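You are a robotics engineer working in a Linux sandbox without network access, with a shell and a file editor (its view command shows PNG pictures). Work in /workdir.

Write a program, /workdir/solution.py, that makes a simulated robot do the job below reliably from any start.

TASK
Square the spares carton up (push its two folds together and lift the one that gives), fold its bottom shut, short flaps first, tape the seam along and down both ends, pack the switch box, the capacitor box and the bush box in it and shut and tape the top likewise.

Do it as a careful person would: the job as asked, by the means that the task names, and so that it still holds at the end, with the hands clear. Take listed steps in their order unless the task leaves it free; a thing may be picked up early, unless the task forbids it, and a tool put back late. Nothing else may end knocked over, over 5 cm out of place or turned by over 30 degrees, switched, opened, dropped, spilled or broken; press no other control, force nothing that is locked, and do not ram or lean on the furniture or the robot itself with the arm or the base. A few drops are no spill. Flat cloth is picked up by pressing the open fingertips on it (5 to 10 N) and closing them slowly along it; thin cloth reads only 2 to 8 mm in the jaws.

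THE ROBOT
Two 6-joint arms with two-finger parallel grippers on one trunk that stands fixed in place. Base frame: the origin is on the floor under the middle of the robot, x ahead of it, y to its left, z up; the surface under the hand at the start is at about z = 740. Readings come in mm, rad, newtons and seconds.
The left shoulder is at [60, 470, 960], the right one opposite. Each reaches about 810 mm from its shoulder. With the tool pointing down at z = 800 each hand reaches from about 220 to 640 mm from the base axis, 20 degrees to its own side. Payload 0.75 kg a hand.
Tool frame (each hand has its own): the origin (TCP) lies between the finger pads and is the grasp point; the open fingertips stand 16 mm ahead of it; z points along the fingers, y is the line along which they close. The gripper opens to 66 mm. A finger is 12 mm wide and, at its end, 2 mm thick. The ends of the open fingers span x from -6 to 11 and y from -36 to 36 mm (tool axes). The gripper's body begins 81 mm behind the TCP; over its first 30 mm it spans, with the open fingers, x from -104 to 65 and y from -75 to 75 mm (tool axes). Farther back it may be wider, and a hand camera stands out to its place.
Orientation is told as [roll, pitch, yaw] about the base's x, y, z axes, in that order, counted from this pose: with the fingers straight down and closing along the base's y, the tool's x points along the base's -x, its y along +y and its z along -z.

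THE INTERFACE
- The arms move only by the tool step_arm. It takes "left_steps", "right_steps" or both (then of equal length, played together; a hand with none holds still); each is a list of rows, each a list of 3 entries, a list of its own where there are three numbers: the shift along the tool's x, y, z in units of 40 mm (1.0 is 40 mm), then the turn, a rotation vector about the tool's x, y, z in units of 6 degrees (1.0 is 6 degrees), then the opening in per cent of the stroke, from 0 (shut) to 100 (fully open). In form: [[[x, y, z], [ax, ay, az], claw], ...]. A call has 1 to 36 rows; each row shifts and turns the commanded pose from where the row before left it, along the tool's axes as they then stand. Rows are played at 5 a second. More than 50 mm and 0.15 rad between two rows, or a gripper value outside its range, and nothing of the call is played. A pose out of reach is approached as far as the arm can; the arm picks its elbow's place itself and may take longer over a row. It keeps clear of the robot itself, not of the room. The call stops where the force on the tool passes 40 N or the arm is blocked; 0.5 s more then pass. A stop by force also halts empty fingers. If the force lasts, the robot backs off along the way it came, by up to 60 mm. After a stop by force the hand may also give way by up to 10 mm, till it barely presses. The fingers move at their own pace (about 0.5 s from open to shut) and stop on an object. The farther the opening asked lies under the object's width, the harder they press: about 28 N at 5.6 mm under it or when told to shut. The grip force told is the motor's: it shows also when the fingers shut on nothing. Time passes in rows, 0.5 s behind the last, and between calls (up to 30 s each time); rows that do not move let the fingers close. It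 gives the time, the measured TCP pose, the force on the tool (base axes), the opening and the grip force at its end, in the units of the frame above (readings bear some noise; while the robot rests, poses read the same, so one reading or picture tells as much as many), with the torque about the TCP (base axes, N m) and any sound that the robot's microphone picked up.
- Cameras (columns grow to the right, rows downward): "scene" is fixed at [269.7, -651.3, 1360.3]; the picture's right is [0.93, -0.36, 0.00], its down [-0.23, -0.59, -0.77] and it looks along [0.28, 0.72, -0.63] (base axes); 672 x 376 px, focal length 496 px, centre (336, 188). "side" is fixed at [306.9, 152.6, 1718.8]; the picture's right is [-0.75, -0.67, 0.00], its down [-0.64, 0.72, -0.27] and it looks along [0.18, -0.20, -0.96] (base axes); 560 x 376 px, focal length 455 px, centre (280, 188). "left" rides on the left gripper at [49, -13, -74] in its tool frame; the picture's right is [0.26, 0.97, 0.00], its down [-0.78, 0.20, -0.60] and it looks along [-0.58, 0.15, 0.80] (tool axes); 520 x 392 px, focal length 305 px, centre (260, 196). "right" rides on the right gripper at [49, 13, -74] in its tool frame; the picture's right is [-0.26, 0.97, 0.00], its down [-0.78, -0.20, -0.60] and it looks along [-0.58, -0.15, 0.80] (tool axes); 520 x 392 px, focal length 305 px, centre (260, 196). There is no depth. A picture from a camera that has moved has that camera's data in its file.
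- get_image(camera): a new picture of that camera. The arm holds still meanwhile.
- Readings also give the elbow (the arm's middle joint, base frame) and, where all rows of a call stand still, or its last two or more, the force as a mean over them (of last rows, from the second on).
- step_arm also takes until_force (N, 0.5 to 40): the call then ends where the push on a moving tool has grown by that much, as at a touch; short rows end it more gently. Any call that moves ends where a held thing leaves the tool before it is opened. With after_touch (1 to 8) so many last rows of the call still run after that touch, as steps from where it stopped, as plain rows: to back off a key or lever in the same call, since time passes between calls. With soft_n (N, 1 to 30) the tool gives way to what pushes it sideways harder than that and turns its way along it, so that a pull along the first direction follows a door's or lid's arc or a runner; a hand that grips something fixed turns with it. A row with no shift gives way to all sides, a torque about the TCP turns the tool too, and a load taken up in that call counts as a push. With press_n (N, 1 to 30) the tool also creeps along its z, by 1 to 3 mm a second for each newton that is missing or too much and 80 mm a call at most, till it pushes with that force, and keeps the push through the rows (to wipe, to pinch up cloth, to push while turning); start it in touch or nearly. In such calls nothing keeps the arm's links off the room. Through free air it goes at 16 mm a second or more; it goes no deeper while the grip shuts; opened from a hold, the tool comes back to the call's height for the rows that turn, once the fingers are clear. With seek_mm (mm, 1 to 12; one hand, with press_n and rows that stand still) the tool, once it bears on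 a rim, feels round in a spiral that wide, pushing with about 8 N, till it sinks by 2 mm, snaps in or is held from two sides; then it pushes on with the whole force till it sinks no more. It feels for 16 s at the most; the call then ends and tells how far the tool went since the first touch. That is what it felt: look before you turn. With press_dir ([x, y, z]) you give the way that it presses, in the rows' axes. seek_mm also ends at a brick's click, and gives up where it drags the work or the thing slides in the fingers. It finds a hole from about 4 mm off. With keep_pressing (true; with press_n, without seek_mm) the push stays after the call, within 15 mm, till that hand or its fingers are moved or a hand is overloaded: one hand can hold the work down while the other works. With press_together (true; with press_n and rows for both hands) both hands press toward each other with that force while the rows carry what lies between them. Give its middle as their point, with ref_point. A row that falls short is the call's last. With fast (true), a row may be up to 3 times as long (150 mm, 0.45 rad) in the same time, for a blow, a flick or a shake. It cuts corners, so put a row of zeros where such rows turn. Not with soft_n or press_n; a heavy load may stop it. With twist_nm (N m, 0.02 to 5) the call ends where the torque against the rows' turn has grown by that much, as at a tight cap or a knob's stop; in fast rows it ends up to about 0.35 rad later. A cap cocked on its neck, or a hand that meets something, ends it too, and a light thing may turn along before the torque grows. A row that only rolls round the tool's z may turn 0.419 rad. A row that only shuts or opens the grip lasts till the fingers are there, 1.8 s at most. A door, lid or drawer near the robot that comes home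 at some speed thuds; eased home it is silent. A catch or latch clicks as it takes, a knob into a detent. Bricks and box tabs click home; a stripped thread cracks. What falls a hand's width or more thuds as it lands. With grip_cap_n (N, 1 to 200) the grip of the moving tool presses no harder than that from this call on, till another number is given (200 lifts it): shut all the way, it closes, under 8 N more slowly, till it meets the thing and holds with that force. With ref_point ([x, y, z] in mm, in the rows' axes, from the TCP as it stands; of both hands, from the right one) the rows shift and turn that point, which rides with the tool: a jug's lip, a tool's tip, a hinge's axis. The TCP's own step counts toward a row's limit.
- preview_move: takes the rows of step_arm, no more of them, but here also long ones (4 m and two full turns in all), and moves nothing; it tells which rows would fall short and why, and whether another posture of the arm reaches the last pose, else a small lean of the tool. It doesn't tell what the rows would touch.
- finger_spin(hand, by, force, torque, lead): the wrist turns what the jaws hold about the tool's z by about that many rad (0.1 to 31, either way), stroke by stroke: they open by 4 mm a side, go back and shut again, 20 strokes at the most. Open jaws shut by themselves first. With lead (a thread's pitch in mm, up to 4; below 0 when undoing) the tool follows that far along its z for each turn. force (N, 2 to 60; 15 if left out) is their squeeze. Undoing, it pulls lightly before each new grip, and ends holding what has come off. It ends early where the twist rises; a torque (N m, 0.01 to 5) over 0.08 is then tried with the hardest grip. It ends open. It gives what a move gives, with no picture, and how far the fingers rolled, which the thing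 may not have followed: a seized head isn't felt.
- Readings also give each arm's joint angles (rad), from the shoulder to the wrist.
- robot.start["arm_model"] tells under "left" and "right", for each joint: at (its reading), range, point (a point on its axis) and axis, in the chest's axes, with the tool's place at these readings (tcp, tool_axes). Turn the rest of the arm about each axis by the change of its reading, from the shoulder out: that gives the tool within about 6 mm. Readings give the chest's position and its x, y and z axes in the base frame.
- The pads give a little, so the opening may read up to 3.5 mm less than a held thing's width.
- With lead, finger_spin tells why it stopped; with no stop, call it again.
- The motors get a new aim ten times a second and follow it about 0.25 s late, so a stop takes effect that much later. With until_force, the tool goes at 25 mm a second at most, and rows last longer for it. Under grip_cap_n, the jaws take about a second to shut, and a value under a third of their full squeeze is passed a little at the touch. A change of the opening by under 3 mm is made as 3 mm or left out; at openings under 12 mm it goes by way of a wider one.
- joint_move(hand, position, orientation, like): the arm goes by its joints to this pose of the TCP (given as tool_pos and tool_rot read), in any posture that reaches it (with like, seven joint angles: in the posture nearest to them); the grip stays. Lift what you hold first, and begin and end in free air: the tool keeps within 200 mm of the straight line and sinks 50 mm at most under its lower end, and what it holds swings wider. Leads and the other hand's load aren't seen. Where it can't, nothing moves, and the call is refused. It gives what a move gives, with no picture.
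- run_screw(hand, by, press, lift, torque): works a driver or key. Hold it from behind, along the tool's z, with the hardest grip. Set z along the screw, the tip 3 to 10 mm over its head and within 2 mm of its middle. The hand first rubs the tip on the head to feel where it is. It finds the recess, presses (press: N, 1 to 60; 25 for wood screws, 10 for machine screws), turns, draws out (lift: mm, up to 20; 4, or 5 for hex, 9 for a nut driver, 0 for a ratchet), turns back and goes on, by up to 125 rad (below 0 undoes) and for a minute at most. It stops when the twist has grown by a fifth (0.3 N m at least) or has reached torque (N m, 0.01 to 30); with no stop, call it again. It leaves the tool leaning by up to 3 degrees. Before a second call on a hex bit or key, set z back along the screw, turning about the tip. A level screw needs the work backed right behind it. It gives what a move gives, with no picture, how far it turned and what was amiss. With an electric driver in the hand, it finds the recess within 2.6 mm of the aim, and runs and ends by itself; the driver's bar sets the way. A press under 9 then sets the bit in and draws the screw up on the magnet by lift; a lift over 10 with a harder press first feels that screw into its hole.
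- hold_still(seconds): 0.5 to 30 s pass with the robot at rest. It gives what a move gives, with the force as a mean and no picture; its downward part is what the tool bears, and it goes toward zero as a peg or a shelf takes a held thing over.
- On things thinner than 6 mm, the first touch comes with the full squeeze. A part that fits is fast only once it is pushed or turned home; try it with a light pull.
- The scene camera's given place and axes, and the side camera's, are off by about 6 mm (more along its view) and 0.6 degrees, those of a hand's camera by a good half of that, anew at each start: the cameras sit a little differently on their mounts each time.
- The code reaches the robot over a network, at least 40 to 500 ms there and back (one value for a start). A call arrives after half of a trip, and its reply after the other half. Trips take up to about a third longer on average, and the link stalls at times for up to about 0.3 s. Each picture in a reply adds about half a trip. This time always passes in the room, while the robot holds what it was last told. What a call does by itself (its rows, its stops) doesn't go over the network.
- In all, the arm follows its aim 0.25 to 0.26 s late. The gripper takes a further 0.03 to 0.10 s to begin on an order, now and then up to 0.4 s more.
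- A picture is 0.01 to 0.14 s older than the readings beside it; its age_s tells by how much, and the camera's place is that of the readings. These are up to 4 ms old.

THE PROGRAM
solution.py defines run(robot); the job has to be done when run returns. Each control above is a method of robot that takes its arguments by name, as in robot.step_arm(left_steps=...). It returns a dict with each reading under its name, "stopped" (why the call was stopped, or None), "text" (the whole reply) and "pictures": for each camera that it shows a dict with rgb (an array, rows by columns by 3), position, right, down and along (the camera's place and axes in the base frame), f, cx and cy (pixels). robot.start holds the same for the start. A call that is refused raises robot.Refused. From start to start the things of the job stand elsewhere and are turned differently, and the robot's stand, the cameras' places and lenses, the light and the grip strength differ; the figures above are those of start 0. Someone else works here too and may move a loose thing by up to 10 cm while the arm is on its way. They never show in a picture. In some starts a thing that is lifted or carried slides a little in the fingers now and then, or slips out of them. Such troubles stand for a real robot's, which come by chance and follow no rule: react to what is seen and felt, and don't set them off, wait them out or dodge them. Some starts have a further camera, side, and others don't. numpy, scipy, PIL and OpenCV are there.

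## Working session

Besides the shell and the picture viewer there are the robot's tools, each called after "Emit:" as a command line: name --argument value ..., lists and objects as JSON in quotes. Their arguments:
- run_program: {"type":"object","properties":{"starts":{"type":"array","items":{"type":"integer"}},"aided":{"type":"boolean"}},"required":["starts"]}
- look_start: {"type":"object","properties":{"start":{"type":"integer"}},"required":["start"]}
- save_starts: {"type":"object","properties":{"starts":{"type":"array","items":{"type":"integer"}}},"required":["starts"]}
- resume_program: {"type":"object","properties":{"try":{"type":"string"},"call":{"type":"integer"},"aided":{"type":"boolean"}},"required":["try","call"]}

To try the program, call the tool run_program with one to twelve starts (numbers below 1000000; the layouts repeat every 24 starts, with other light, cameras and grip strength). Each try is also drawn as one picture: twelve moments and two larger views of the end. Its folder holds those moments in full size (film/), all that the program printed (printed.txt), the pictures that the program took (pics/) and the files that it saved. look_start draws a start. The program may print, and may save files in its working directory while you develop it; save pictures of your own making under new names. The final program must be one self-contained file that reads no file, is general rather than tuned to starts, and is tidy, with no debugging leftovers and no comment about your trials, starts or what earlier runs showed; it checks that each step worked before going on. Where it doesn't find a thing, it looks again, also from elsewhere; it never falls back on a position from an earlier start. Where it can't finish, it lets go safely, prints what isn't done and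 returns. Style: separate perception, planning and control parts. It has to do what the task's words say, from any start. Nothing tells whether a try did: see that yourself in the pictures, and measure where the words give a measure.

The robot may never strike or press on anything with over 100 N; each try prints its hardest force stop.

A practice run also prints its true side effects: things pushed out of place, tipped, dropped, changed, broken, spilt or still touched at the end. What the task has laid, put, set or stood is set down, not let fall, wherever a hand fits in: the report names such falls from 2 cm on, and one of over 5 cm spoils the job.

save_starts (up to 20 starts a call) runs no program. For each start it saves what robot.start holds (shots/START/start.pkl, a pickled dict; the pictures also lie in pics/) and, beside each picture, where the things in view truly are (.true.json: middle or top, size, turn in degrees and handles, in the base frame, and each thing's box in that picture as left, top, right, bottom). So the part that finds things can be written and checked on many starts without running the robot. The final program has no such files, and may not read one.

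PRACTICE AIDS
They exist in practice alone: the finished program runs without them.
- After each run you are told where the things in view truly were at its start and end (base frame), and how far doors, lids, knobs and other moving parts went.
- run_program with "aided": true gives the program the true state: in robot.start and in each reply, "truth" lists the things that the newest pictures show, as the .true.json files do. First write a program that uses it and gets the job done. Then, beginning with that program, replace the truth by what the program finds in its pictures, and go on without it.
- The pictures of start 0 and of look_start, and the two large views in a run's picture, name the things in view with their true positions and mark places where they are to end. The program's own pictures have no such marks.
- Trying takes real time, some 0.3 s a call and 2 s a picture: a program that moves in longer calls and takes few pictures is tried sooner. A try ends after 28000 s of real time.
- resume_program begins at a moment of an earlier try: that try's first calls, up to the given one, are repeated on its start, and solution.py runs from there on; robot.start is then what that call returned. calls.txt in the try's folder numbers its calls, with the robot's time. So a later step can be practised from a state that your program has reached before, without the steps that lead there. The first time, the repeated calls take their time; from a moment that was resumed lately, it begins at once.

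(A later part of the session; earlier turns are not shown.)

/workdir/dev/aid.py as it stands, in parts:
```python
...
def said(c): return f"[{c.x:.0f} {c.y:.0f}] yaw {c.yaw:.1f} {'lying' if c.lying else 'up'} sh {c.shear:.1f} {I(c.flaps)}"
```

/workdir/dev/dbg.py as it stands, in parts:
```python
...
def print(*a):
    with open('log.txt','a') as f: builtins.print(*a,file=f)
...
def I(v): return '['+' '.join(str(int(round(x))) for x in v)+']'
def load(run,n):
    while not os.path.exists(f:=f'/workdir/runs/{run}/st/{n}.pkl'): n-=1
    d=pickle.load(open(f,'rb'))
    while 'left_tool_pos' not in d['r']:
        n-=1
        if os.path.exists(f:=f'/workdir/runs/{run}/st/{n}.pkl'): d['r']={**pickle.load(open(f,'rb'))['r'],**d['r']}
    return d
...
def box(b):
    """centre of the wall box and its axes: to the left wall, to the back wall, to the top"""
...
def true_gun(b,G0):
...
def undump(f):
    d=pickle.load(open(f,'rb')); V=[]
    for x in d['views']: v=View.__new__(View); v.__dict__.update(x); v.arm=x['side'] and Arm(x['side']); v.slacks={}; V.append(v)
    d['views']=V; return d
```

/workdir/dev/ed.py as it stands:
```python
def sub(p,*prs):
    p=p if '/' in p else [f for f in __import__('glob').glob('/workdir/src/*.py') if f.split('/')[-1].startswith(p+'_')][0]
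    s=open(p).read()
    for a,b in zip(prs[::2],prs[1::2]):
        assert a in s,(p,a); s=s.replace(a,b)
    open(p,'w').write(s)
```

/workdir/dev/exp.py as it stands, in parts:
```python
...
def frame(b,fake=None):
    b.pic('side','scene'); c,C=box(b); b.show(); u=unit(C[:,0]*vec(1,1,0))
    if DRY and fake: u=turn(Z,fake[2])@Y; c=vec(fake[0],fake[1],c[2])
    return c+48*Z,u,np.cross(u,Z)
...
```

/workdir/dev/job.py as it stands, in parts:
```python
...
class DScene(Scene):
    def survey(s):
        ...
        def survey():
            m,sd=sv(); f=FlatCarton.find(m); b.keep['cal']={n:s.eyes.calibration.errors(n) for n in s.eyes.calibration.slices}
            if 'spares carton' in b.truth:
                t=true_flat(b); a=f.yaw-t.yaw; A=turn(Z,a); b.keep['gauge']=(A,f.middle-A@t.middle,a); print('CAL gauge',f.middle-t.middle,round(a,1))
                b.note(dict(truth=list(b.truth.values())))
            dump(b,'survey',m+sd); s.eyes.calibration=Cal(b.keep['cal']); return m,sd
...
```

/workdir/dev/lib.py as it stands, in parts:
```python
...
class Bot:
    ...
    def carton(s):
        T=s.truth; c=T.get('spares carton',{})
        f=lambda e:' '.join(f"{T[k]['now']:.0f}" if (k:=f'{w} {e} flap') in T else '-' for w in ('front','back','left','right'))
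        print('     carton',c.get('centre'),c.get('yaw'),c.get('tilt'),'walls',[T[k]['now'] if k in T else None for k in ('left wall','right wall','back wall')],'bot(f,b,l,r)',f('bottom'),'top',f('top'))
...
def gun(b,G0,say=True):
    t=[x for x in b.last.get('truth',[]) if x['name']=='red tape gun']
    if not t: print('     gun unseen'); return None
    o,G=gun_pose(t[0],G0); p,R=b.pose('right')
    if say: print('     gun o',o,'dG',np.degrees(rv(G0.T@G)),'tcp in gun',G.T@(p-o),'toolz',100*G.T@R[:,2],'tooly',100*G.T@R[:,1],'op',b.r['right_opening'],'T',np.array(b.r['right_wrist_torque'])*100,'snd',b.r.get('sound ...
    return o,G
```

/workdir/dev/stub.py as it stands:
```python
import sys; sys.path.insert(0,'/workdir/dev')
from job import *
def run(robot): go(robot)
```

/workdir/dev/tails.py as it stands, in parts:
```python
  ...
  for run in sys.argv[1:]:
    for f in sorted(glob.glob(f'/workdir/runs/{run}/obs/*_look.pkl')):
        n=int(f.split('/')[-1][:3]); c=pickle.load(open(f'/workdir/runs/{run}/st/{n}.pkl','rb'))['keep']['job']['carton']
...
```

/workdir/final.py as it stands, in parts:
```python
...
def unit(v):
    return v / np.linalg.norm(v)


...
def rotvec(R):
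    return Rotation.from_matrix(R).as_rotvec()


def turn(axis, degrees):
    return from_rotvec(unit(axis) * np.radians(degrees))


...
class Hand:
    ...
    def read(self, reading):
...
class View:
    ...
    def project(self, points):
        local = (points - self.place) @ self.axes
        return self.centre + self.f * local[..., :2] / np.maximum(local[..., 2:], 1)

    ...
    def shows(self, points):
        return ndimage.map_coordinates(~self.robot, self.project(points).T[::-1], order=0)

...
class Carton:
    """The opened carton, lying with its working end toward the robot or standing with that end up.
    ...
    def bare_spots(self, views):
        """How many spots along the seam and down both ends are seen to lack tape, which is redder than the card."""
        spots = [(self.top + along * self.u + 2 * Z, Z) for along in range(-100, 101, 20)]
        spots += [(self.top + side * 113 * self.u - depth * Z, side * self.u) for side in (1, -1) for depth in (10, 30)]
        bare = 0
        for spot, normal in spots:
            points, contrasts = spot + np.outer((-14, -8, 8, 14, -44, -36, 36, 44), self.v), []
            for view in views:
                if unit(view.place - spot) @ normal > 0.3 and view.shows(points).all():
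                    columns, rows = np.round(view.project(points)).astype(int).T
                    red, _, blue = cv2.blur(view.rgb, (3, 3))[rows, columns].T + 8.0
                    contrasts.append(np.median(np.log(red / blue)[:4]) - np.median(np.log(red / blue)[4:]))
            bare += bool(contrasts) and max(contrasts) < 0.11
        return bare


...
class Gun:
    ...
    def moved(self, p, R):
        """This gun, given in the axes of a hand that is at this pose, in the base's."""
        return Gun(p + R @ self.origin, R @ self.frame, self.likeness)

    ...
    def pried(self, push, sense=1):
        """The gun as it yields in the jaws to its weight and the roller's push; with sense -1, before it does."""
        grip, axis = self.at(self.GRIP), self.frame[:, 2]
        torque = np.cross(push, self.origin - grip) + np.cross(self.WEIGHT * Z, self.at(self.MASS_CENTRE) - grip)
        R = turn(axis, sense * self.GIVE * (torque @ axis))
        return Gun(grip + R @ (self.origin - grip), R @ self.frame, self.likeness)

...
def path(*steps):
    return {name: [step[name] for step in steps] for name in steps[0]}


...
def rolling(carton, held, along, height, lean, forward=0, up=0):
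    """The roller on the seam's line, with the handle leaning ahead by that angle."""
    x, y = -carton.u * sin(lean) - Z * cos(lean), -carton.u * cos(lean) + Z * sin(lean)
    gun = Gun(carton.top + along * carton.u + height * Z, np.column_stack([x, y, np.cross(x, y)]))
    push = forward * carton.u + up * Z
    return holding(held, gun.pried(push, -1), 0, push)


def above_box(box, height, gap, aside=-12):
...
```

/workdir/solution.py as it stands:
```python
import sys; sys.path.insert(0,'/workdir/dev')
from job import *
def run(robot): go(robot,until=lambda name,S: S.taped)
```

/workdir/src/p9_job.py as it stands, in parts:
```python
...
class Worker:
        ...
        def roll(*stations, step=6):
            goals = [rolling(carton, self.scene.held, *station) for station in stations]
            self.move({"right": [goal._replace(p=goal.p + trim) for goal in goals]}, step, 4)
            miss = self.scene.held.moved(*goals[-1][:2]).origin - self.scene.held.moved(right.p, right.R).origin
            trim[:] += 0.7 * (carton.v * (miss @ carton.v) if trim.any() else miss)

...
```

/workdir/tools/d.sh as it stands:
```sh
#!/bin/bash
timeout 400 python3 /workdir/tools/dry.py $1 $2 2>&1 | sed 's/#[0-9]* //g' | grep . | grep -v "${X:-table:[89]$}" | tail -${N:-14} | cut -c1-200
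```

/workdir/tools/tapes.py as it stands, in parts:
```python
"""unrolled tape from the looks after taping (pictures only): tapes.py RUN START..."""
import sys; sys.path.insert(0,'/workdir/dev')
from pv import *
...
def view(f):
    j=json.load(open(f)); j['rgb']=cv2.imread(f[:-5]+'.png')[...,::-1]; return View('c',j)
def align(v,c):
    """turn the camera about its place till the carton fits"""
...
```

```bash
cd /workdir/dev; cat > /tmp/b.py <<'E'
import sys; sys.path.insert(0,'/workdir/dev')
import os; os.chdir('/tmp')
from job import *
import builtins
P=builtins.print
for run in sorted(os.path.basename(p) for p in glob.glob('/workdir/runs/081_start*')+glob.glob('/workdir/runs/078_start*')+glob.glob('/workdir/runs/086_start*')):
  prev=None; out=[]; was=False; free=None
  for n in sorted(int(os.path.basename(f)[:-4]) for f in glob.glob(f'/workdir/runs/{run}/st/*.pkl')):
    if n<150: continue
    d=pickle.load(open(f'/workdir/runs/{run}/st/{n}.pkl','rb')); J=d['keep'].get('job'); r=d['r']
    if not J or not J['held'] or r.get('t')==prev or 'right_opening' not in r: continue
    prev=r['t']; h=d['hands']['right']; c=J['carton']; held=J['held']
    A=np.column_stack([c.u,c.v,Z]); gp=held.moved(h['p'],h['R']).pried(h['push']); pu=h['push']@A
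    class B: fresh={t['name'].replace('spares carton ','') for t in r.get('truth') or []}; truth=d['truth']
    t=true_gun(B,gp.frame)
    if not t: continue
    s='%3d o%.1f'%((t[0]-gp.origin)@c.v,r['right_opening'])
    if pu[0]<-6: out.append(s+' '+str(I(np.degrees(rotvec(gp.frame.T@t[1]))))); was=True
    elif was and not pu.any(): P(run[2:].replace('_start','/'),'T' if c.closed else 'B','grip %.0f'%r['right_grasp_force'],'free',free,'|',' '.join(out[:2]),'| after',s); out=[]; was=False
    elif not pu.any(): free=s
E
timeout 500 python3 /tmp/b.py; cat > /tmp/c.py <<'E'
import sys; sys.argv=['x','084']
src=open('/workdir/tools/tapes.py').read().split('rows=[]')[0]; exec(src)
for k,n in (('left',224),('left',225)):
  for f in glob.glob(f'/workdir/runs/084_start110/pics/{n}_{k}.json'):
    v=view(f); c=align(v,Carton(*TAPING_POSE,False,False,90,(90,)*4)); print(f,said(c))
    for depth in (10,20,30,40,50):
        spot=c.top+113*c.u-depth*Z; pts=spot+np.outer((-14,-8,8,14,-44,-36,36,44),c.v); x,y=np.round(v.project(pts)).astype(int).T; r,_,b=cv2.blur(v.rgb,(3,3))[y,x].T+8.0
        print(depth,round(unit(v.place-spot)@c.u,2),v.shows(pts).all(),np.round(np.log(r/b),2),r,b)
E
python3 /tmp/c.py
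```

```text
8/0 B grip 28 free   2 o21.7 |   0 o22.8 [0 -1 0]   2 o22.8 [0 -1 0] | after   0 o22.4
8/0 T grip 28 free   0 o21.7 |  -1 o23.6 [2 -2 -1]  -2 o23.6 [3 -2 -1] | after   2 o22.8
8/2 B grip 33 free  -2 o21.7 |  -3 o23.1 [0 -2 -1]  -2 o23.1 [0 -2 -1] | after   0 o22.4
8/22 B grip 34 free  -3 o21.8 |  -3 o23.0 [3 -2 0]  -5 o23.3 [4 -3 0] | after   0 o22.3
8/22 T grip 32 free  -1 o21.8 |  -1 o23.3 [3 -1 -1]  -1 o23.3 [3 -1 -1] | after  -1 o22.8
8/3 B grip 21 free  -7 o21.8 | -19 o23.9 [7 -6 -3] -22 o24.6 [10 -8 -4] | after -17 o22.7
8/3 T grip 21 free  -6 o21.8 |  -8 o24.5 [5 -3 -3]  -9 o24.5 [7 -4 -3] | after  -4 o23.8
8/31 B grip 32 free  -4 o21.8 |  -4 o23.4 [2 -1 -1]  -4 o23.4 [2 -1 -1] | after  -2 o22.6
8/31 T grip 31 free  -4 o21.8 |  -6 o23.2 [1 -1 0]  -7 o23.4 [2 -2 -1] | after  -1 o22.3
8/35 B grip 33 free  -3 o21.8 |  -6 o23.0 [2 -2 0]  -6 o23.3 [3 -2 -2] | after   0 o23.0
8/35 T grip 33 free  -2 o21.8 |  -2 o23.0 [1 -1 0]  -2 o23.3 [1 -1 -1] | after   0 o23.3
8/5 B grip 30 free  -3 o21.8 |  -3 o23.1 [1 0 -2]  -3 o23.1 [2 -1 -2] | after  -3 o22.4
8/5 B grip 30 free  -4 o21.8 |  -6 o23.3 [1 -1 -1]  -7 o23.3 [0 -1 -2] | after  -4 o22.4
8/5 T grip 30 free  -6 o21.8 |  -6 o23.3 [1 -1 -1]  -7 o23.3 [1 -1 -1] | after  -2 o22.0
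8/8 B grip 32 free   0 o21.8 |  -2 o23.2 [2 -2 -1]  -1 o23.2 [2 -2 -1] | after   0 o22.3
8/8 T grip 32 free   0 o21.8 |   1 o22.9 [2 -1 -2]   0 o22.9 [1 -1 -1] | after   2 o22.9
1/10 B grip 24 free  -1 o21.9 |  -5 o23.9 [6 -3 -1]  -7 o23.9 [8 -4 -2] | after  -4 o23.2
1/10 T grip 24 free   1 o21.9 |   0 o23.6 [1 -1 -1]   0 o23.6 [2 -1 -1] | after   0 o23.4
1/12 B grip 33 free   0 o21.8 |  -4 o23.3 [2 -2 -1]  -3 o23.3 [5 -2 -2] | after   0 o22.4
1/12 B grip 33 free  -2 o21.8 |  -3 o23.1 [2 -1 -1]  -4 o23.1 [2 -1 -1] | after   1 o22.2
1/12 T grip 33 free  -2 o21.8 |  -1 o23.5 [1 -1 -2]  -1 o23.3 [2 -1 -2] | after   0 o22.2
1/13 B grip 30 free  -2 o21.8 |  -3 o23.3 [1 -1 1]  -3 o23.3 [2 -1 1] | after   0 o22.4
1/13 T grip 30 free   0 o21.8 |  -1 o23.2 [3 -1 1]   0 o23.4 [2 -1 0] | after   1 o22.6
1/14 B grip 33 free   0 o21.8 |   0 o23.1 [1 -1 0]  -1 o23.1 [2 -1 -1] | after   0 o23.1
1/14 T grip 33 free  -1 o21.8 |  -3 o23.1 [2 -1 -1]  -3 o23.1 [1 -1 -2] | after   0 o22.4
1/15 B grip 30 free  -4 o21.8 | -10 o22.6 [7 -4 -1] -17 o22.9 [11 -7 -2] | after -15 o22.3
1/15 T grip 30 free  -4 o21.8 |  -2 o22.9 [0 -1 -1]  -2 o22.9 [0 -1 -1] | after  -2 o22.2
1/17 B grip 23 free  -3 o22.0 | -16 o23.8 [10 -8 -2] -19 o24.2 [12 -9 -3] | after  -1 o22.4
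1/17 T grip 23 free  -6 o22.0 | -15 o24.0 [9 -7 -3] -18 o24.0 [10 -8 -2] | after  -3 o23.1
1/4 B grip 31 free  -4 o21.8 |  -3 o23.0 [0 -1 -2]  -3 o23.4 [1 -2 -2] | after  -2 o21.8
1/4 T grip 32 free   0 o21.8 |  -1 o23.0 [1 0 -1]  -2 o23.0 [1 -1 -1] | after  -1 o22.6
6/110 B grip 24 free  -5 o21.8 | -11 o24.2 [7 -5 -3] -12 o24.6 [9 -6 -4] | after  -7 o23.0
6/111 B grip 22 free  -7 o21.8 | -19 o24.4 [12 -8 -2] -20 o24.8 [13 -9 -4] | after  -9 o22.9
6/112 B grip 21 free  -7 o22.0 | -15 o24.5 [9 -7 -3] -18 o24.8 [10 -8 -5] | after  -9 o22.7
/workdir/runs/084_start110/pics/225_left.json [395 -91] yaw 57.5 up sh 90.0 [90 90 90 90]
10 0.75 True [1.4 1.3 1.2 1.3 0.6 0.6 0.6 0.7] [62. 61. 61. 60. 60. 59. 59. 62.] [16. 17. 18. 17. 32. 32. 32. 32.]
20 0.73 True [1.3 1.3 1.1 1.1 0.7 0.6 0.7 0.6] [61. 61. 60. 60. 62. 62. 58. 59.] [17. 17. 21. 19. 32. 33. 30. 31.]
30 0.72 True [0.7 0.7 0.7 0.7 0.7 0.6 0.7 0.7] [57. 57. 56. 56. 61. 59. 55. 55.] [29. 29. 29. 29. 32. 31. 27. 28.]
40 0.7 True [0.7 0.7 0.7 0.7 0.7 0.7 0.7 0.7] [57. 57. 56. 56. 59. 58. 55. 55.] [29. 29. 29. 29. 30. 30. 28. 28.]
50 0.69 True [0.7 0.6 0.7 0.7 0.6 0.6 0.7 0.7] [57. 57. 56. 56. 59. 57. 55. 55.] [29. 30. 29. 29. 31. 30. 27. 27.]
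```

```bash
cd /workdir/dev; cat > /tmp/b.py <<'E'
import sys; sys.path.insert(0,'/workdir/dev')
import os; os.chdir('/tmp')
from job import *
import builtins
P=builtins.print
for run in sorted(os.path.basename(p) for p in glob.glob('/workdir/runs/081_start*')+glob.glob('/workdir/runs/078_start3')+glob.glob('/workdir/runs/086_start*')):
  prev=None; out=[]; was=False; lastq=None
  for n in sorted(int(os.path.basename(f)[:-4]) for f in glob.glob(f'/workdir/runs/{run}/st/*.pkl')):
    if n<150: continue
    d=pickle.load(open(f'/workdir/runs/{run}/st/{n}.pkl','rb')); J=d['keep'].get('job'); r=d['r']
    if not J or not J['held'] or r.get('t')==prev or 'right_opening' not in r: continue
    prev=r['t']; h=d['hands']['right']; c=J['carton']; held=J['held']
    if lastq is not None and np.allclose(lastq,h['q']): continue
    lastq=h['q']
    A=np.column_stack([c.u,c.v,Z]); gp=held.moved(h['p'],h['R']).pried(h['push']); pu=h['push']@A
    class B: fresh={t['name'].replace('spares carton ','') for t in r.get('truth') or []}; truth=d['truth']
    t=true_gun(B,gp.frame); bx=box(B); top=bx[0]+48*Z if bx else c.top
    if not t: continue
    if pu.any(): out.append('%3d/%-2d'%((t[0]-top)@c.v,(gp.origin-c.top)@c.v)); was=pu[0]<-3
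    elif was: P('%-6s'%run[2:].replace('_start','/'),'g%.0f'%r['right_grasp_force'],' '.join(out[:8])); out=[]; was=False
E
timeout 500 python3 /tmp/b.py; cat > /tmp/c.py <<'E'
import sys; sys.argv=['x','084']
src=open('/workdir/tools/tapes.py').read().split('rows=[]')[0]; exec(src)
for f in glob.glob('/workdir/runs/084_start110/pics/22[3-6]_*.json'):
    v=view(f); c=Carton(388,-107,55,False,False,90,(90,)*4); print(f[-14:],round(unit(v.place-c.top-113*c.u+30*Z)@c.u,2))
    if 's' in f[-11:-9]:
      for depth in (10,30,50):
        spot=c.top+113*c.u-depth*Z; pts=spot+np.outer((-14,-8,8,14,-44,-36,36,44),c.v); x,y=np.round(v.project(pts)).astype(int).T; r,_,b=cv2.blur(v.rgb,(3,3))[y,x].T+8.0
        print(depth,np.round(np.log(r/b),2),r)
E
python3 /tmp/c.py; grep -n "def shows" -A14 ../src/p3_views.py
```

```text
8/3    g21   0/6   -8/-1  -6/0  -12/-1 -10/0  -11/-5 -10/6  -19/0 
8/3    g21   2/1   -5/1   -2/0   -5/-1  -2/1  -13/-7  -5/3   -8/1 
1/10   g24   5/3    6/3   -5/0   -3/0   -3/0   -5/-5   1/4   -4/0 
1/10   g24   5/3    3/2   -1/0   -3/-1   0/1   -6/-6   3/3    0/0 
1/12   g33   7/2    5/1    1/-2   2/0   -1/0   -6/-6   3/6    0/1 
1/12   g33   7/2    7/0    4/0    3/0   -1/0   -7/-6   4/5    0/1 
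1/12   g33   3/4    0/0   -5/-2   1/0   -3/1   -8/-5   1/3   -1/0 
1/13   g30   8/3    0/1    3/0    1/0   -2/0   -7/-6   4/5    0/0 
1/13   g30   3/1    6/0    0/1   -1/0   -2/0   -8/-8   3/5    0/0 
1/14   g33   4/2    4/1    4/0    0/0    0/0   -7/-7   5/5    1/1 
1/14   g33   1/3    0/0    2/0    0/1   -1/0  -10/-9   1/5   -5/-1
1/15   g30   3/3   -4/0   -8/-1  -7/-1  -3/0   -9/-6   0/7  -13/1 
1/15   g30   1/2    1/1   -5/-1  -2/0   -2/0  -12/-9   2/4    0/1 
1/17   g23   0/4   -7/1   -6/-2  -3/1   -6/0  -11/-7 -10/6  -17/1 
1/17   g23   1/5   -6/1   -8/2   -9/-1 -10/-2 -14/-8  -9/5  -17/0 
1/4    g31 -130/-132   0/3    5/3   -2/0   -6/-1  -4/0  -10/-5  -1/2 
1/4    g32   2/1    2/1   -3/0   -3/0   -4/2  -12/-7   1/3   -2/0 
6/110  g24   3/6  -10/2   -8/-1  -8/0   -8/0   -8/-5  -5/5  -10/1 
6/111  g22   6/5   -7/2  -10/-1  -2/1   -8/-3  -8/-5 -10/4  -15/0 
6/112  g21   1/6  -12/0   -6/-1  -6/0   -7/0  -10/-5  -9/5  -18/-1
226_right.json -0.7
/224_side.json 0.32
223_scene.json -0.37
10 [0.3 0.7 1.  1.  0.3 0.3 1.  0.4] [141. 113. 157. 155. 144. 144. 154. 145.]
30 [0.4 0.4 0.4 0.8 0.4 0.4 1.1 1.1] [153. 154. 152. 158. 151. 157. 161. 161.]
50 [0.4 0.4 0.4 0.4 0.4 0.4 0.8 1.1] [153. 153. 154. 154. 126. 130. 158. 161.]
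/225_left.json 0.71
112:    def shows(self, points):
113-        return ndimage.map_coordinates(~self.robot, self.project(points).T[::-1], order=0)
114-
115-    def coloured(self, hues, saturation):
116-        hue, vivid, bright = np.moveaxis(cv2.cvtColor(cv2.GaussianBlur(self.rgb, (0, 0), 0.6), cv2.COLOR_RGB2HSV), 2, 0)
117-        return ((2.0 * hue - hues[0]) % 360 <= hues[1] - hues[0]) & (vivid > 255 * saturation) & (bright > 35)
118-
119-
120-def table_features(view):
121-    """Features of the picture as laid on the table: places there, turns, descriptors and pixels."""
122-    origin, across, down = vec(720, 420, TABLE + 5), -Y / 1.2, -X / 1.2
123-    grey, seen = view.mapped(cv2.cvtColor(view.rgb, cv2.COLOR_RGB2GRAY), origin, across, down, (1010, 580))
124-    mask = cv2.erode(seen.astype(np.uint8), np.ones((7, 7)))
125-    points, descriptors = cv2.SIFT_create(contrastThreshold=0.008).detectAndCompute(grey, mask)
126-    if len(points) < 2:
```

```bash
cd /workdir; cat > /tmp/e8.py <<'E'
from ed import sub
sub('p8','''    """The roller on the seam's line, with the handle leaning ahead by that angle."""
    x, y = -carton.u * sin(lean) - Z * cos(lean), -carton.u * cos(lean) + Z * sin(lean)
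    gun = Gun(carton.top + along * carton.u + height * Z, np.column_stack([x, y, np.cross(x, y)]))
''','''    """The roller on the seam's line, with the handle leaning ahead by that angle.

    Under load the gun twists in the jaws to the side that the hand doesn't back, so it is led the other way."""
    x, y = -carton.u * sin(lean) - Z * cos(lean), -carton.u * cos(lean) + Z * sin(lean)
    frame = turn(Z, np.interp(along, (100, 125), (0, 4))) @ np.column_stack([x, y, np.cross(x, y)])
    gun = Gun(carton.top + along * carton.u + (3 + lean / 14) * carton.v + height * Z, frame)
''')
sub('p5','''        spots = [(self.top + along * self.u + 2 * Z, Z) for along in range(-100, 101, 20)]
        spots += [(self.top + side * 113 * self.u - depth * Z, side * self.u) for side in (1, -1) for depth in (10, 30)]
        bare = 0
        for spot, normal in spots:
            points, contrasts = spot + np.outer((-14, -8, 8, 14, -44, -36, 36, 44), self.v), []
            for view in views:
                if unit(view.place - spot) @ normal > 0.3 and view.shows(points).all():
                    columns, rows = np.round(view.project(points)).astype(int).T
                    red, _, blue = cv2.blur(view.rgb, (3, 3))[rows, columns].T + 8.0
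                    contrasts.append(np.median(np.log(red / blue)[:4]) - np.median(np.log(red / blue)[4:]))
            bare += bool(contrasts) and max(contrasts) < 0.11
        return bare
''','''        def contrast(view, points):
            columns, rows = np.round(view.project(points)).astype(int).T
            red, _, blue = cv2.blur(view.rgb, (3, 3))[rows, columns].T + 8.0
            return np.median(np.log(red / blue)[:4]) - np.median(np.log(red / blue)[4:])

        def bare(spot, normal):
            points = spot + np.outer((-14, -8, 8, 14, -44, -36, 36, 44), self.v)
            facing = {view: unit(view.place - spot) @ normal for view in views if view.shows(points).all()}
            least = 0.7 * max([0.43, *facing.values()])
            return max((contrast(view, points) for view in facing if facing[view] > least), default=1) < 0.11

        spots = [(self.top + along * self.u + 2 * Z, Z) for along in range(-100, 101, 20)]
        spots += [(self.top + side * 113 * self.u - depth * Z, side * self.u) for side in (1, -1) for depth in (10, 30)]
        return sum(bare(*spot) for spot in spots)
''')
E
PYTHONPATH=/workdir/dev python3 /tmp/e8.py; cat > /tmp/b.py <<'E'
import sys; sys.path.insert(0,'/workdir/dev')
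import os; os.chdir('/tmp')
from job import *
import builtins
P=builtins.print
def con(view,points):
    columns, rows = np.round(view.project(points)).astype(int).T
    red, _, blue = cv2.blur(view.rgb, (3, 3))[rows, columns].T + 8.0
    return np.median(np.log(red / blue)[:4]) - np.median(np.log(red / blue)[4:])
for run in sorted(os.path.basename(p) for p in glob.glob('/workdir/runs/081_start*')+glob.glob('/workdir/runs/078_start*')+glob.glob('/workdir/runs/086_start*')):
    for f in sorted(glob.glob(f'/workdir/runs/{run}/obs/*_look.pkl')):
        n=int(f.split('/')[-1][:3]); c=pickle.load(open(f'/workdir/runs/{run}/st/{n}.pkl','rb'))['keep']['job']['carton']
        if not(c and c.sealed) or c.lying or abs(c.yaw-55)>15: continue
        c=c.but(); V=undump(f)['views']; s=''
        for side in (1,-1):
            spot=c.top+side*113*c.u-30*Z; pts=spot+np.outer((-14,-8,8,14,-44,-36,36,44),c.v)
            s+=' | '+' '.join('%s %.2f:%.2f'%(v.camera[:2],unit(v.place-spot)@(side*c.u),con(v,pts)) for v in V if v.shows(pts).all() and unit(v.place-spot)@(side*c.u)>0.2)
        P(run[2:].replace('_start','/'),n,c.bare_spots(V),s)
E
timeout 500 python3 /tmp/b.py
```

```text
8/0 215 0  | le 0.71:0.52 | ri 0.27:0.32
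8/0 452 0  | le 0.71:0.42 | ri 0.42:0.44
8/2 226 0  | le 0.70:0.51 | ri 0.26:0.33
8/22 233 0  | si 0.25:0.37 le 0.70:0.49 | ri 0.47:0.19
8/22 457 0  | si 0.24:0.22 le 0.70:0.46 | ri 0.47:0.36
8/3 241 0  | sc 0.56:0.81 le 0.72:0.50 | ri 0.45:0.39
8/3 466 0  | sc 0.52:0.60 le 0.71:0.42 | ri 0.46:0.41
8/31 198 0  | le 0.71:0.50 | sc 0.67:0.56 ri 0.47:0.36
8/31 422 0  | le 0.71:0.45 | sc 0.62:0.54 ri 0.46:0.40
8/35 198 0  | sc 0.53:0.77 le 0.71:0.48 | ri 0.48:0.33
8/35 423 0  | sc 0.49:0.49 le 0.70:0.44 | ri 0.47:0.41
8/5 198 5  | si 0.20:0.20 le 0.72:0.47 | sc 0.31:0.70 ri 0.46:0.32
8/5 248 2  | le 0.72:0.52 | sc 0.32:0.80 ri 0.45:0.29
8/5 473 1  | le 0.72:0.42 | sc 0.29:0.36 ri 0.45:0.29
8/8 197 0  | si 0.23:0.24 le 0.71:0.47 | ri 0.28:0.30
8/8 422 0  | si 0.21:0.17 le 0.71:0.43 | ri 0.42:0.43
1/10 198 0  | si 0.26:0.33 le 0.72:0.45 | ri 0.45:0.27
1/10 422 0  | si 0.24:0.22 le 0.73:0.39 | ri 0.45:0.44
1/12 201 1  | sc 0.50:0.70 le 0.71:0.46 | ri 0.47:0.31
1/12 251 0  | sc 0.50:0.71 le 0.72:0.47 | ri 0.46:0.31
1/12 497 0  | sc 0.47:0.44 le 0.72:0.42 | ri 0.46:0.42
1/13 201 0  | le 0.70:0.52 | ri 0.48:0.43
1/13 435 0  | le 0.70:0.44 | ri 0.47:0.41
1/14 198 0  | le 0.71:0.51 | ri 0.49:0.39
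1/14 432 0  | le 0.71:0.42 | ri 0.49:0.43
1/15 197 0  | si 0.34:0.37 le 0.71:0.44 | ri 0.48:0.18
1/15 453 0  | si 0.32:0.27 le 0.71:0.40 | ri 0.47:0.34
1/17 199 0  | le 0.71:0.53 | sc 0.35:0.68 ri 0.46:0.33
1/17 423 0  | le 0.72:0.45 | sc 0.35:0.69 ri 0.45:0.35
1/4 241 0  | si 0.21:0.26 le 0.70:0.50 | ri 0.47:0.33
1/4 466 0  | le 0.71:0.42 | ri 0.45:0.35
6/110 200 0  | si 0.31:0.49 le 0.70:0.51 | ri 0.26:0.30
6/111 198 0  | si 0.20:0.40 le 0.72:0.60 | sc 0.44:0.74 ri 0.48:0.22
6/112 248 0  | si 0.22:0.24 le 0.71:0.56 | sc 0.27:0.52 ri 0.47:0.34
```

```bash
cd /workdir; cat > /tmp/c.py <<'E'
exec(open('/tmp/b.py').read().split('for run in')[0])
for run,n in (('078_start5',198),('078_start5',248),('078_start5',473),('081_start12',201)):
    c=pickle.load(open(f'/workdir/runs/{run}/st/{n}.pkl','rb'))['keep']['job']['carton'].but(); V=undump(glob.glob(f'/workdir/runs/{run}/obs/{n}_look.pkl')[0])['views']
    spots = [(c.top + along * c.u + 2 * Z, Z) for along in range(-100, 101, 20)]+[(c.top + side * 113 * c.u - depth * Z, side * c.u) for side in (1, -1) for depth in (10, 30)]
    for i,(spot,nn) in enumerate(spots):
        pts=spot+np.outer((-14,-8,8,14,-44,-36,36,44),c.v); L=[(v.camera[:2],unit(v.place-spot)@nn,con(v,pts)) for v in V if v.shows(pts).all()]
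        m=max(x[1] for x in L)
        if max(x[2] for x in L if x[1]>0.7*m)<0.11: P(run,n,i,' '.join('%s %.2f:%.2f'%x for x in L))
E
python3 /tmp/c.py; grep -v '^#\|SOUND' runs/078_start5/log.txt | grep -A6 "^tape the" | cut -c1-120 | head -16
```

```text
078_start5 198 2 sc 0.67:-0.01 si 0.86:-0.01 le 0.43:-0.01 ri 0.54:-0.00
078_start5 198 3 sc 0.66:-0.01 si 0.87:-0.00 le 0.45:-0.01 ri 0.52:-0.01
078_start5 198 4 sc 0.66:-0.00 si 0.88:-0.01 le 0.46:0.00 ri 0.51:-0.01
078_start5 198 9 sc 0.62:0.55 si 0.91:-0.05 le 0.58:0.63 ri 0.43:0.65
078_start5 198 10 si 0.91:-0.01 le 0.61:0.67
078_start5 248 9 sc 0.62:0.52 si 0.91:-0.05 le 0.58:0.63 ri 0.42:0.66
078_start5 248 10 si 0.91:-0.03 le 0.61:0.67
078_start5 473 10 si 0.92:0.01 le 0.61:0.64
081_start12 201 4 sc 0.75:-0.01 si 0.95:-0.01 le 0.47:0.00 ri 0.51:0.00
tape the seam
GUN [587 -386] -11.2 0.2 snag -10 err [-3 1]
GRIP [3 2 -3] [-1 2 1] 0.26
SEE [386 -109] yaw 55.4 up sh 90.1 [90 90 90 90]   L0.25 err [-2 0 -1 0] [0 0 0 0]
STEP tape the seam from call 198 t429
tape the seam
GUN [574 -377] -10.9 0.17 snag -10 err [-3 1]
GRIP [4 0 -1] [0 1 0] 0.27
SEE [386 -109] yaw 56.3 up sh 90.1 [90 90 90 90]  TAPED L0.26 err [-2 0 -1 0] [0 0 0 0]
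STEP turn the carton to face the robot from call 248 t544
turn the carton to face the robot
SEE [414 -27] yaw 1.3 up sh 90.1 [90 90 90 90]  TAPED L0.22 err [-1 1 -1 0] [0 0 0 0]
--
tape the seam
GUN [578 -377] -11.0 0.22 snag -10 err [-2 2]
GRIP [3 0 -2] [0 1 0] 0.27
```

```bash
cd /workdir; cat > /tmp/e9.py <<'E'
from ed import sub
sub('p5','''            facing = {view: unit(view.place - spot) @ normal for view in views if view.shows(points).all()}
            least = 0.7 * max([0.43, *facing.values()])
            return max((contrast(view, points) for view in facing if facing[view] > least), default=1) < 0.11
''','''            facing = [view for view in views if unit(view.place - spot) @ normal > (0.2 if view.arm else 0.45)]
            return max((contrast(view, points) for view in facing if view.shows(points).all()), default=1) < 0.11
''')
E
PYTHONPATH=/workdir/dev python3 /tmp/e9.py; timeout 500 python3 /tmp/b.py | awk '{printf "%s:%s=%s ", $1,$2,$3}'; echo; cp dev/stub.py solution.py; X='table:[89]$\|flap[23]$\|gun.table\|r.gun.wall\|r.gun.flap\|^STEP' N=22 timeout 500 tools/d.sh 6 0
```

```text
8/0:215=0 8/0:452=0 8/2:226=0 8/22:233=0 8/22:457=0 8/3:241=0 8/3:466=0 8/31:198=0 8/31:422=0 8/35:198=0 8/35:423=0 8/5:198=3 8/5:248=0 8/5:473=0 8/8:197=0 8/8:422=0 1/10:198=0 1/10:422=0 1/12:201=1 1/12:251=0 1/12:497=0 1/13:201=0 1/13:435=0 1/14:198=0 1/14:432=0 1/15:197=0 1/15:453=0 1/17:199=0 1/17:423=0 1/4:241=0 1/4:466=0 6/110:200=0 6/111:198=0 6/112:248=0 
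Q 32 l.cam|box:10
Q 33 l.cam|box:9
Q 34 l.cam|box:8
Q 35 l.cam|box:8
Q 36 l.cam|box:10
Q 109 l.finger|flap2:-1 l.finger|flap3:-1
Q 121 l.rail|r.gun:20
Q 122 l.rail|r.gun:20
Q 203 l.cam|flap3:8 l.d405|flap2:9
Q 204 l.cam|flap3:8 l.d405|flap2:9
Q 216 l.cam|flap3:2 l.d405|flap2:4 l.cam|wall3:7
Q 217 l.cam|flap3:2 l.d405|flap2:4 l.cam|wall3:7
Q 229 l.d405|flap2:-1 l.cam|flap3:2 l.cam|wall3:6
Q 230 l.d405|flap2:-1 l.cam|flap3:2 l.cam|wall3:6
Q 276 l.finger|flap2:-1 l.finger|flap3:-1
Q 287 l.rail|r.gun:19 l.finger|r.gun:24
Q 288 l.rail|r.gun:19
Q 293 l.rail|r.gun:25
Q 295 l.rail|r.gun:24 l.finger|r.gun:25
took 736
```

```bash
cd /workdir/dev; python3 tr.py 078_start5 168 178 | cut -c1-140; python3 tr.py 081_start12 171 181 | cut -c1-140
```

```text
#168 want[-160 0 -56] l-0 push[0 0 0] model[-158 -1 -61] l-1 F[-4 5 -4]  TRUE[-158 1 -59] l-1 box[-2 1 0] 
#170 want[-127 1 -55] l0 push[7 0 0] model[-128 4 -56] l0 F[-4 -2 -6]  TRUE[-127 0 -52] l0 box[-2 1 0] 
#171 want[-127 -2 -17] l0 push[7 0 1] model[-128 1 -21] l0 F[-7 -1 -7]  TRUE[-127 -1 -17] l-0 box[-2 1 0] rip, rip
#172 want[-101 -2 26] l-0 push[0 0 0] model[-102 -4 20] l-0 F[-4 5 -2]  TRUE[-98 1 24] l-2 box[-2 1 0] rip
#173 want[-99 1 17] l0 push[1 0 -6] model[-96 -2 9] l-1 F[-3 3 1]  TRUE[-94 -6 13] l-1 box[-2 1 0] 
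#174 want[-2 2 17] l5 push[1 0 -6] model[2 -1 9] l4 F[-1 5 1]  TRUE[6 -4 14] l3 box[-2 1 0] rip
#175 want[-2 2 17] l5 push[1 0 -6] model[2 -1 10] l4 F[-2 5 0]  TRUE[5 -5 14] l3 box[-2 1 0] 
#176 want[-2 2 17] l5 push[1 0 -6] model[3 -2 10] l4 F[-1 4 -1]  TRUE[7 -4 14] l3 box[-2 1 0] 
#177 want[79 3 17] l42 push[1 0 -6] model[80 1 15] l42 F[-3 -3 0]  TRUE[89 -2 14] l38 box[-2 1 0] snap, rip, rip, rip
#178 want[79 3 17] l42 push[1 0 -6] model[80 1 15] l42 F[-2 -3 1]  TRUE[90 -2 14] l38 box[-2 0 0] 
#171 want[-160 0 -56] l-0 push[0 0 0] model[-159 -1 -60] l-1 F[-4 5 -3]  TRUE[-160 -1 -60] l-1 box[-2 -1 0] 
#173 want[-126 0 -55] l0 push[6 0 0] model[-124 3 -56] l-0 F[-3 -4 -5]  TRUE[-125 8 -53] l0 box[-1 -1 1] 
#174 want[-126 -1 -17] l0 push[6 0 1] model[-125 2 -20] l-0 F[-6 0 -8]  TRUE[-125 6 -17] l-0 box[-1 -1 0] rip, rip
#175 want[-100 -3 25] l-0 push[0 0 0] model[-101 -4 21] l-0 F[-3 5 -2]  TRUE[-105 -2 22] l1 box[-1 -1 1] rip
#176 want[-98 0 17] l0 push[1 0 -6] model[-95 -2 12] l-1 F[-2 3 1]  TRUE[-98 2 14] l0 box[-1 -1 1] 
#177 want[0 2 17] l5 push[1 0 -6] model[2 0 11] l4 F[-2 5 1]  TRUE[0 2 13] l5 box[-1 -1 1] rip, rip
#178 want[0 2 17] l5 push[1 0 -6] model[3 0 11] l4 F[-1 4 0]  TRUE[-1 1 13] l5 box[-1 0 0] 
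#179 want[0 2 17] l5 push[1 0 -6] model[3 -1 11] l4 F[0 3 0]  TRUE[0 1 13] l5 box[-1 0 0] 
#180 want[80 2 16] l42 push[1 0 -6] model[80 -1 15] l42 F[-3 -3 2]  TRUE[84 -2 14] l39 box[-1 0 0] snap, rip, rip, rip
#181 want[80 2 16] l42 push[1 0 -6] model[80 -1 14] l42 F[-1 -3 2]  TRUE[84 -1 14] l39 box[-1 -1 0] 
```

```bash
cd /workdir; cat > /tmp/e10.py <<'E'
from ed import sub
sub('p9','''        roll((-97, 13.5, 0, 1, -6))
        roll((-70, 13.5, 0, 1, -6), (-30, 13.5, 3, 1, -6), (0, 13.5, 5, 1, -6), step=9)
''','''        roll((-97, 13.5, 0, 1, -7))
        roll((-70, 13.5, 0, 1, -7), (-30, 13.5, 3, 1, -7), (0, 13.5, 5, 1, -7), step=9)
''')
E
PYTHONPATH=/workdir/dev python3 /tmp/e10.py
```

```text
(no output)
```

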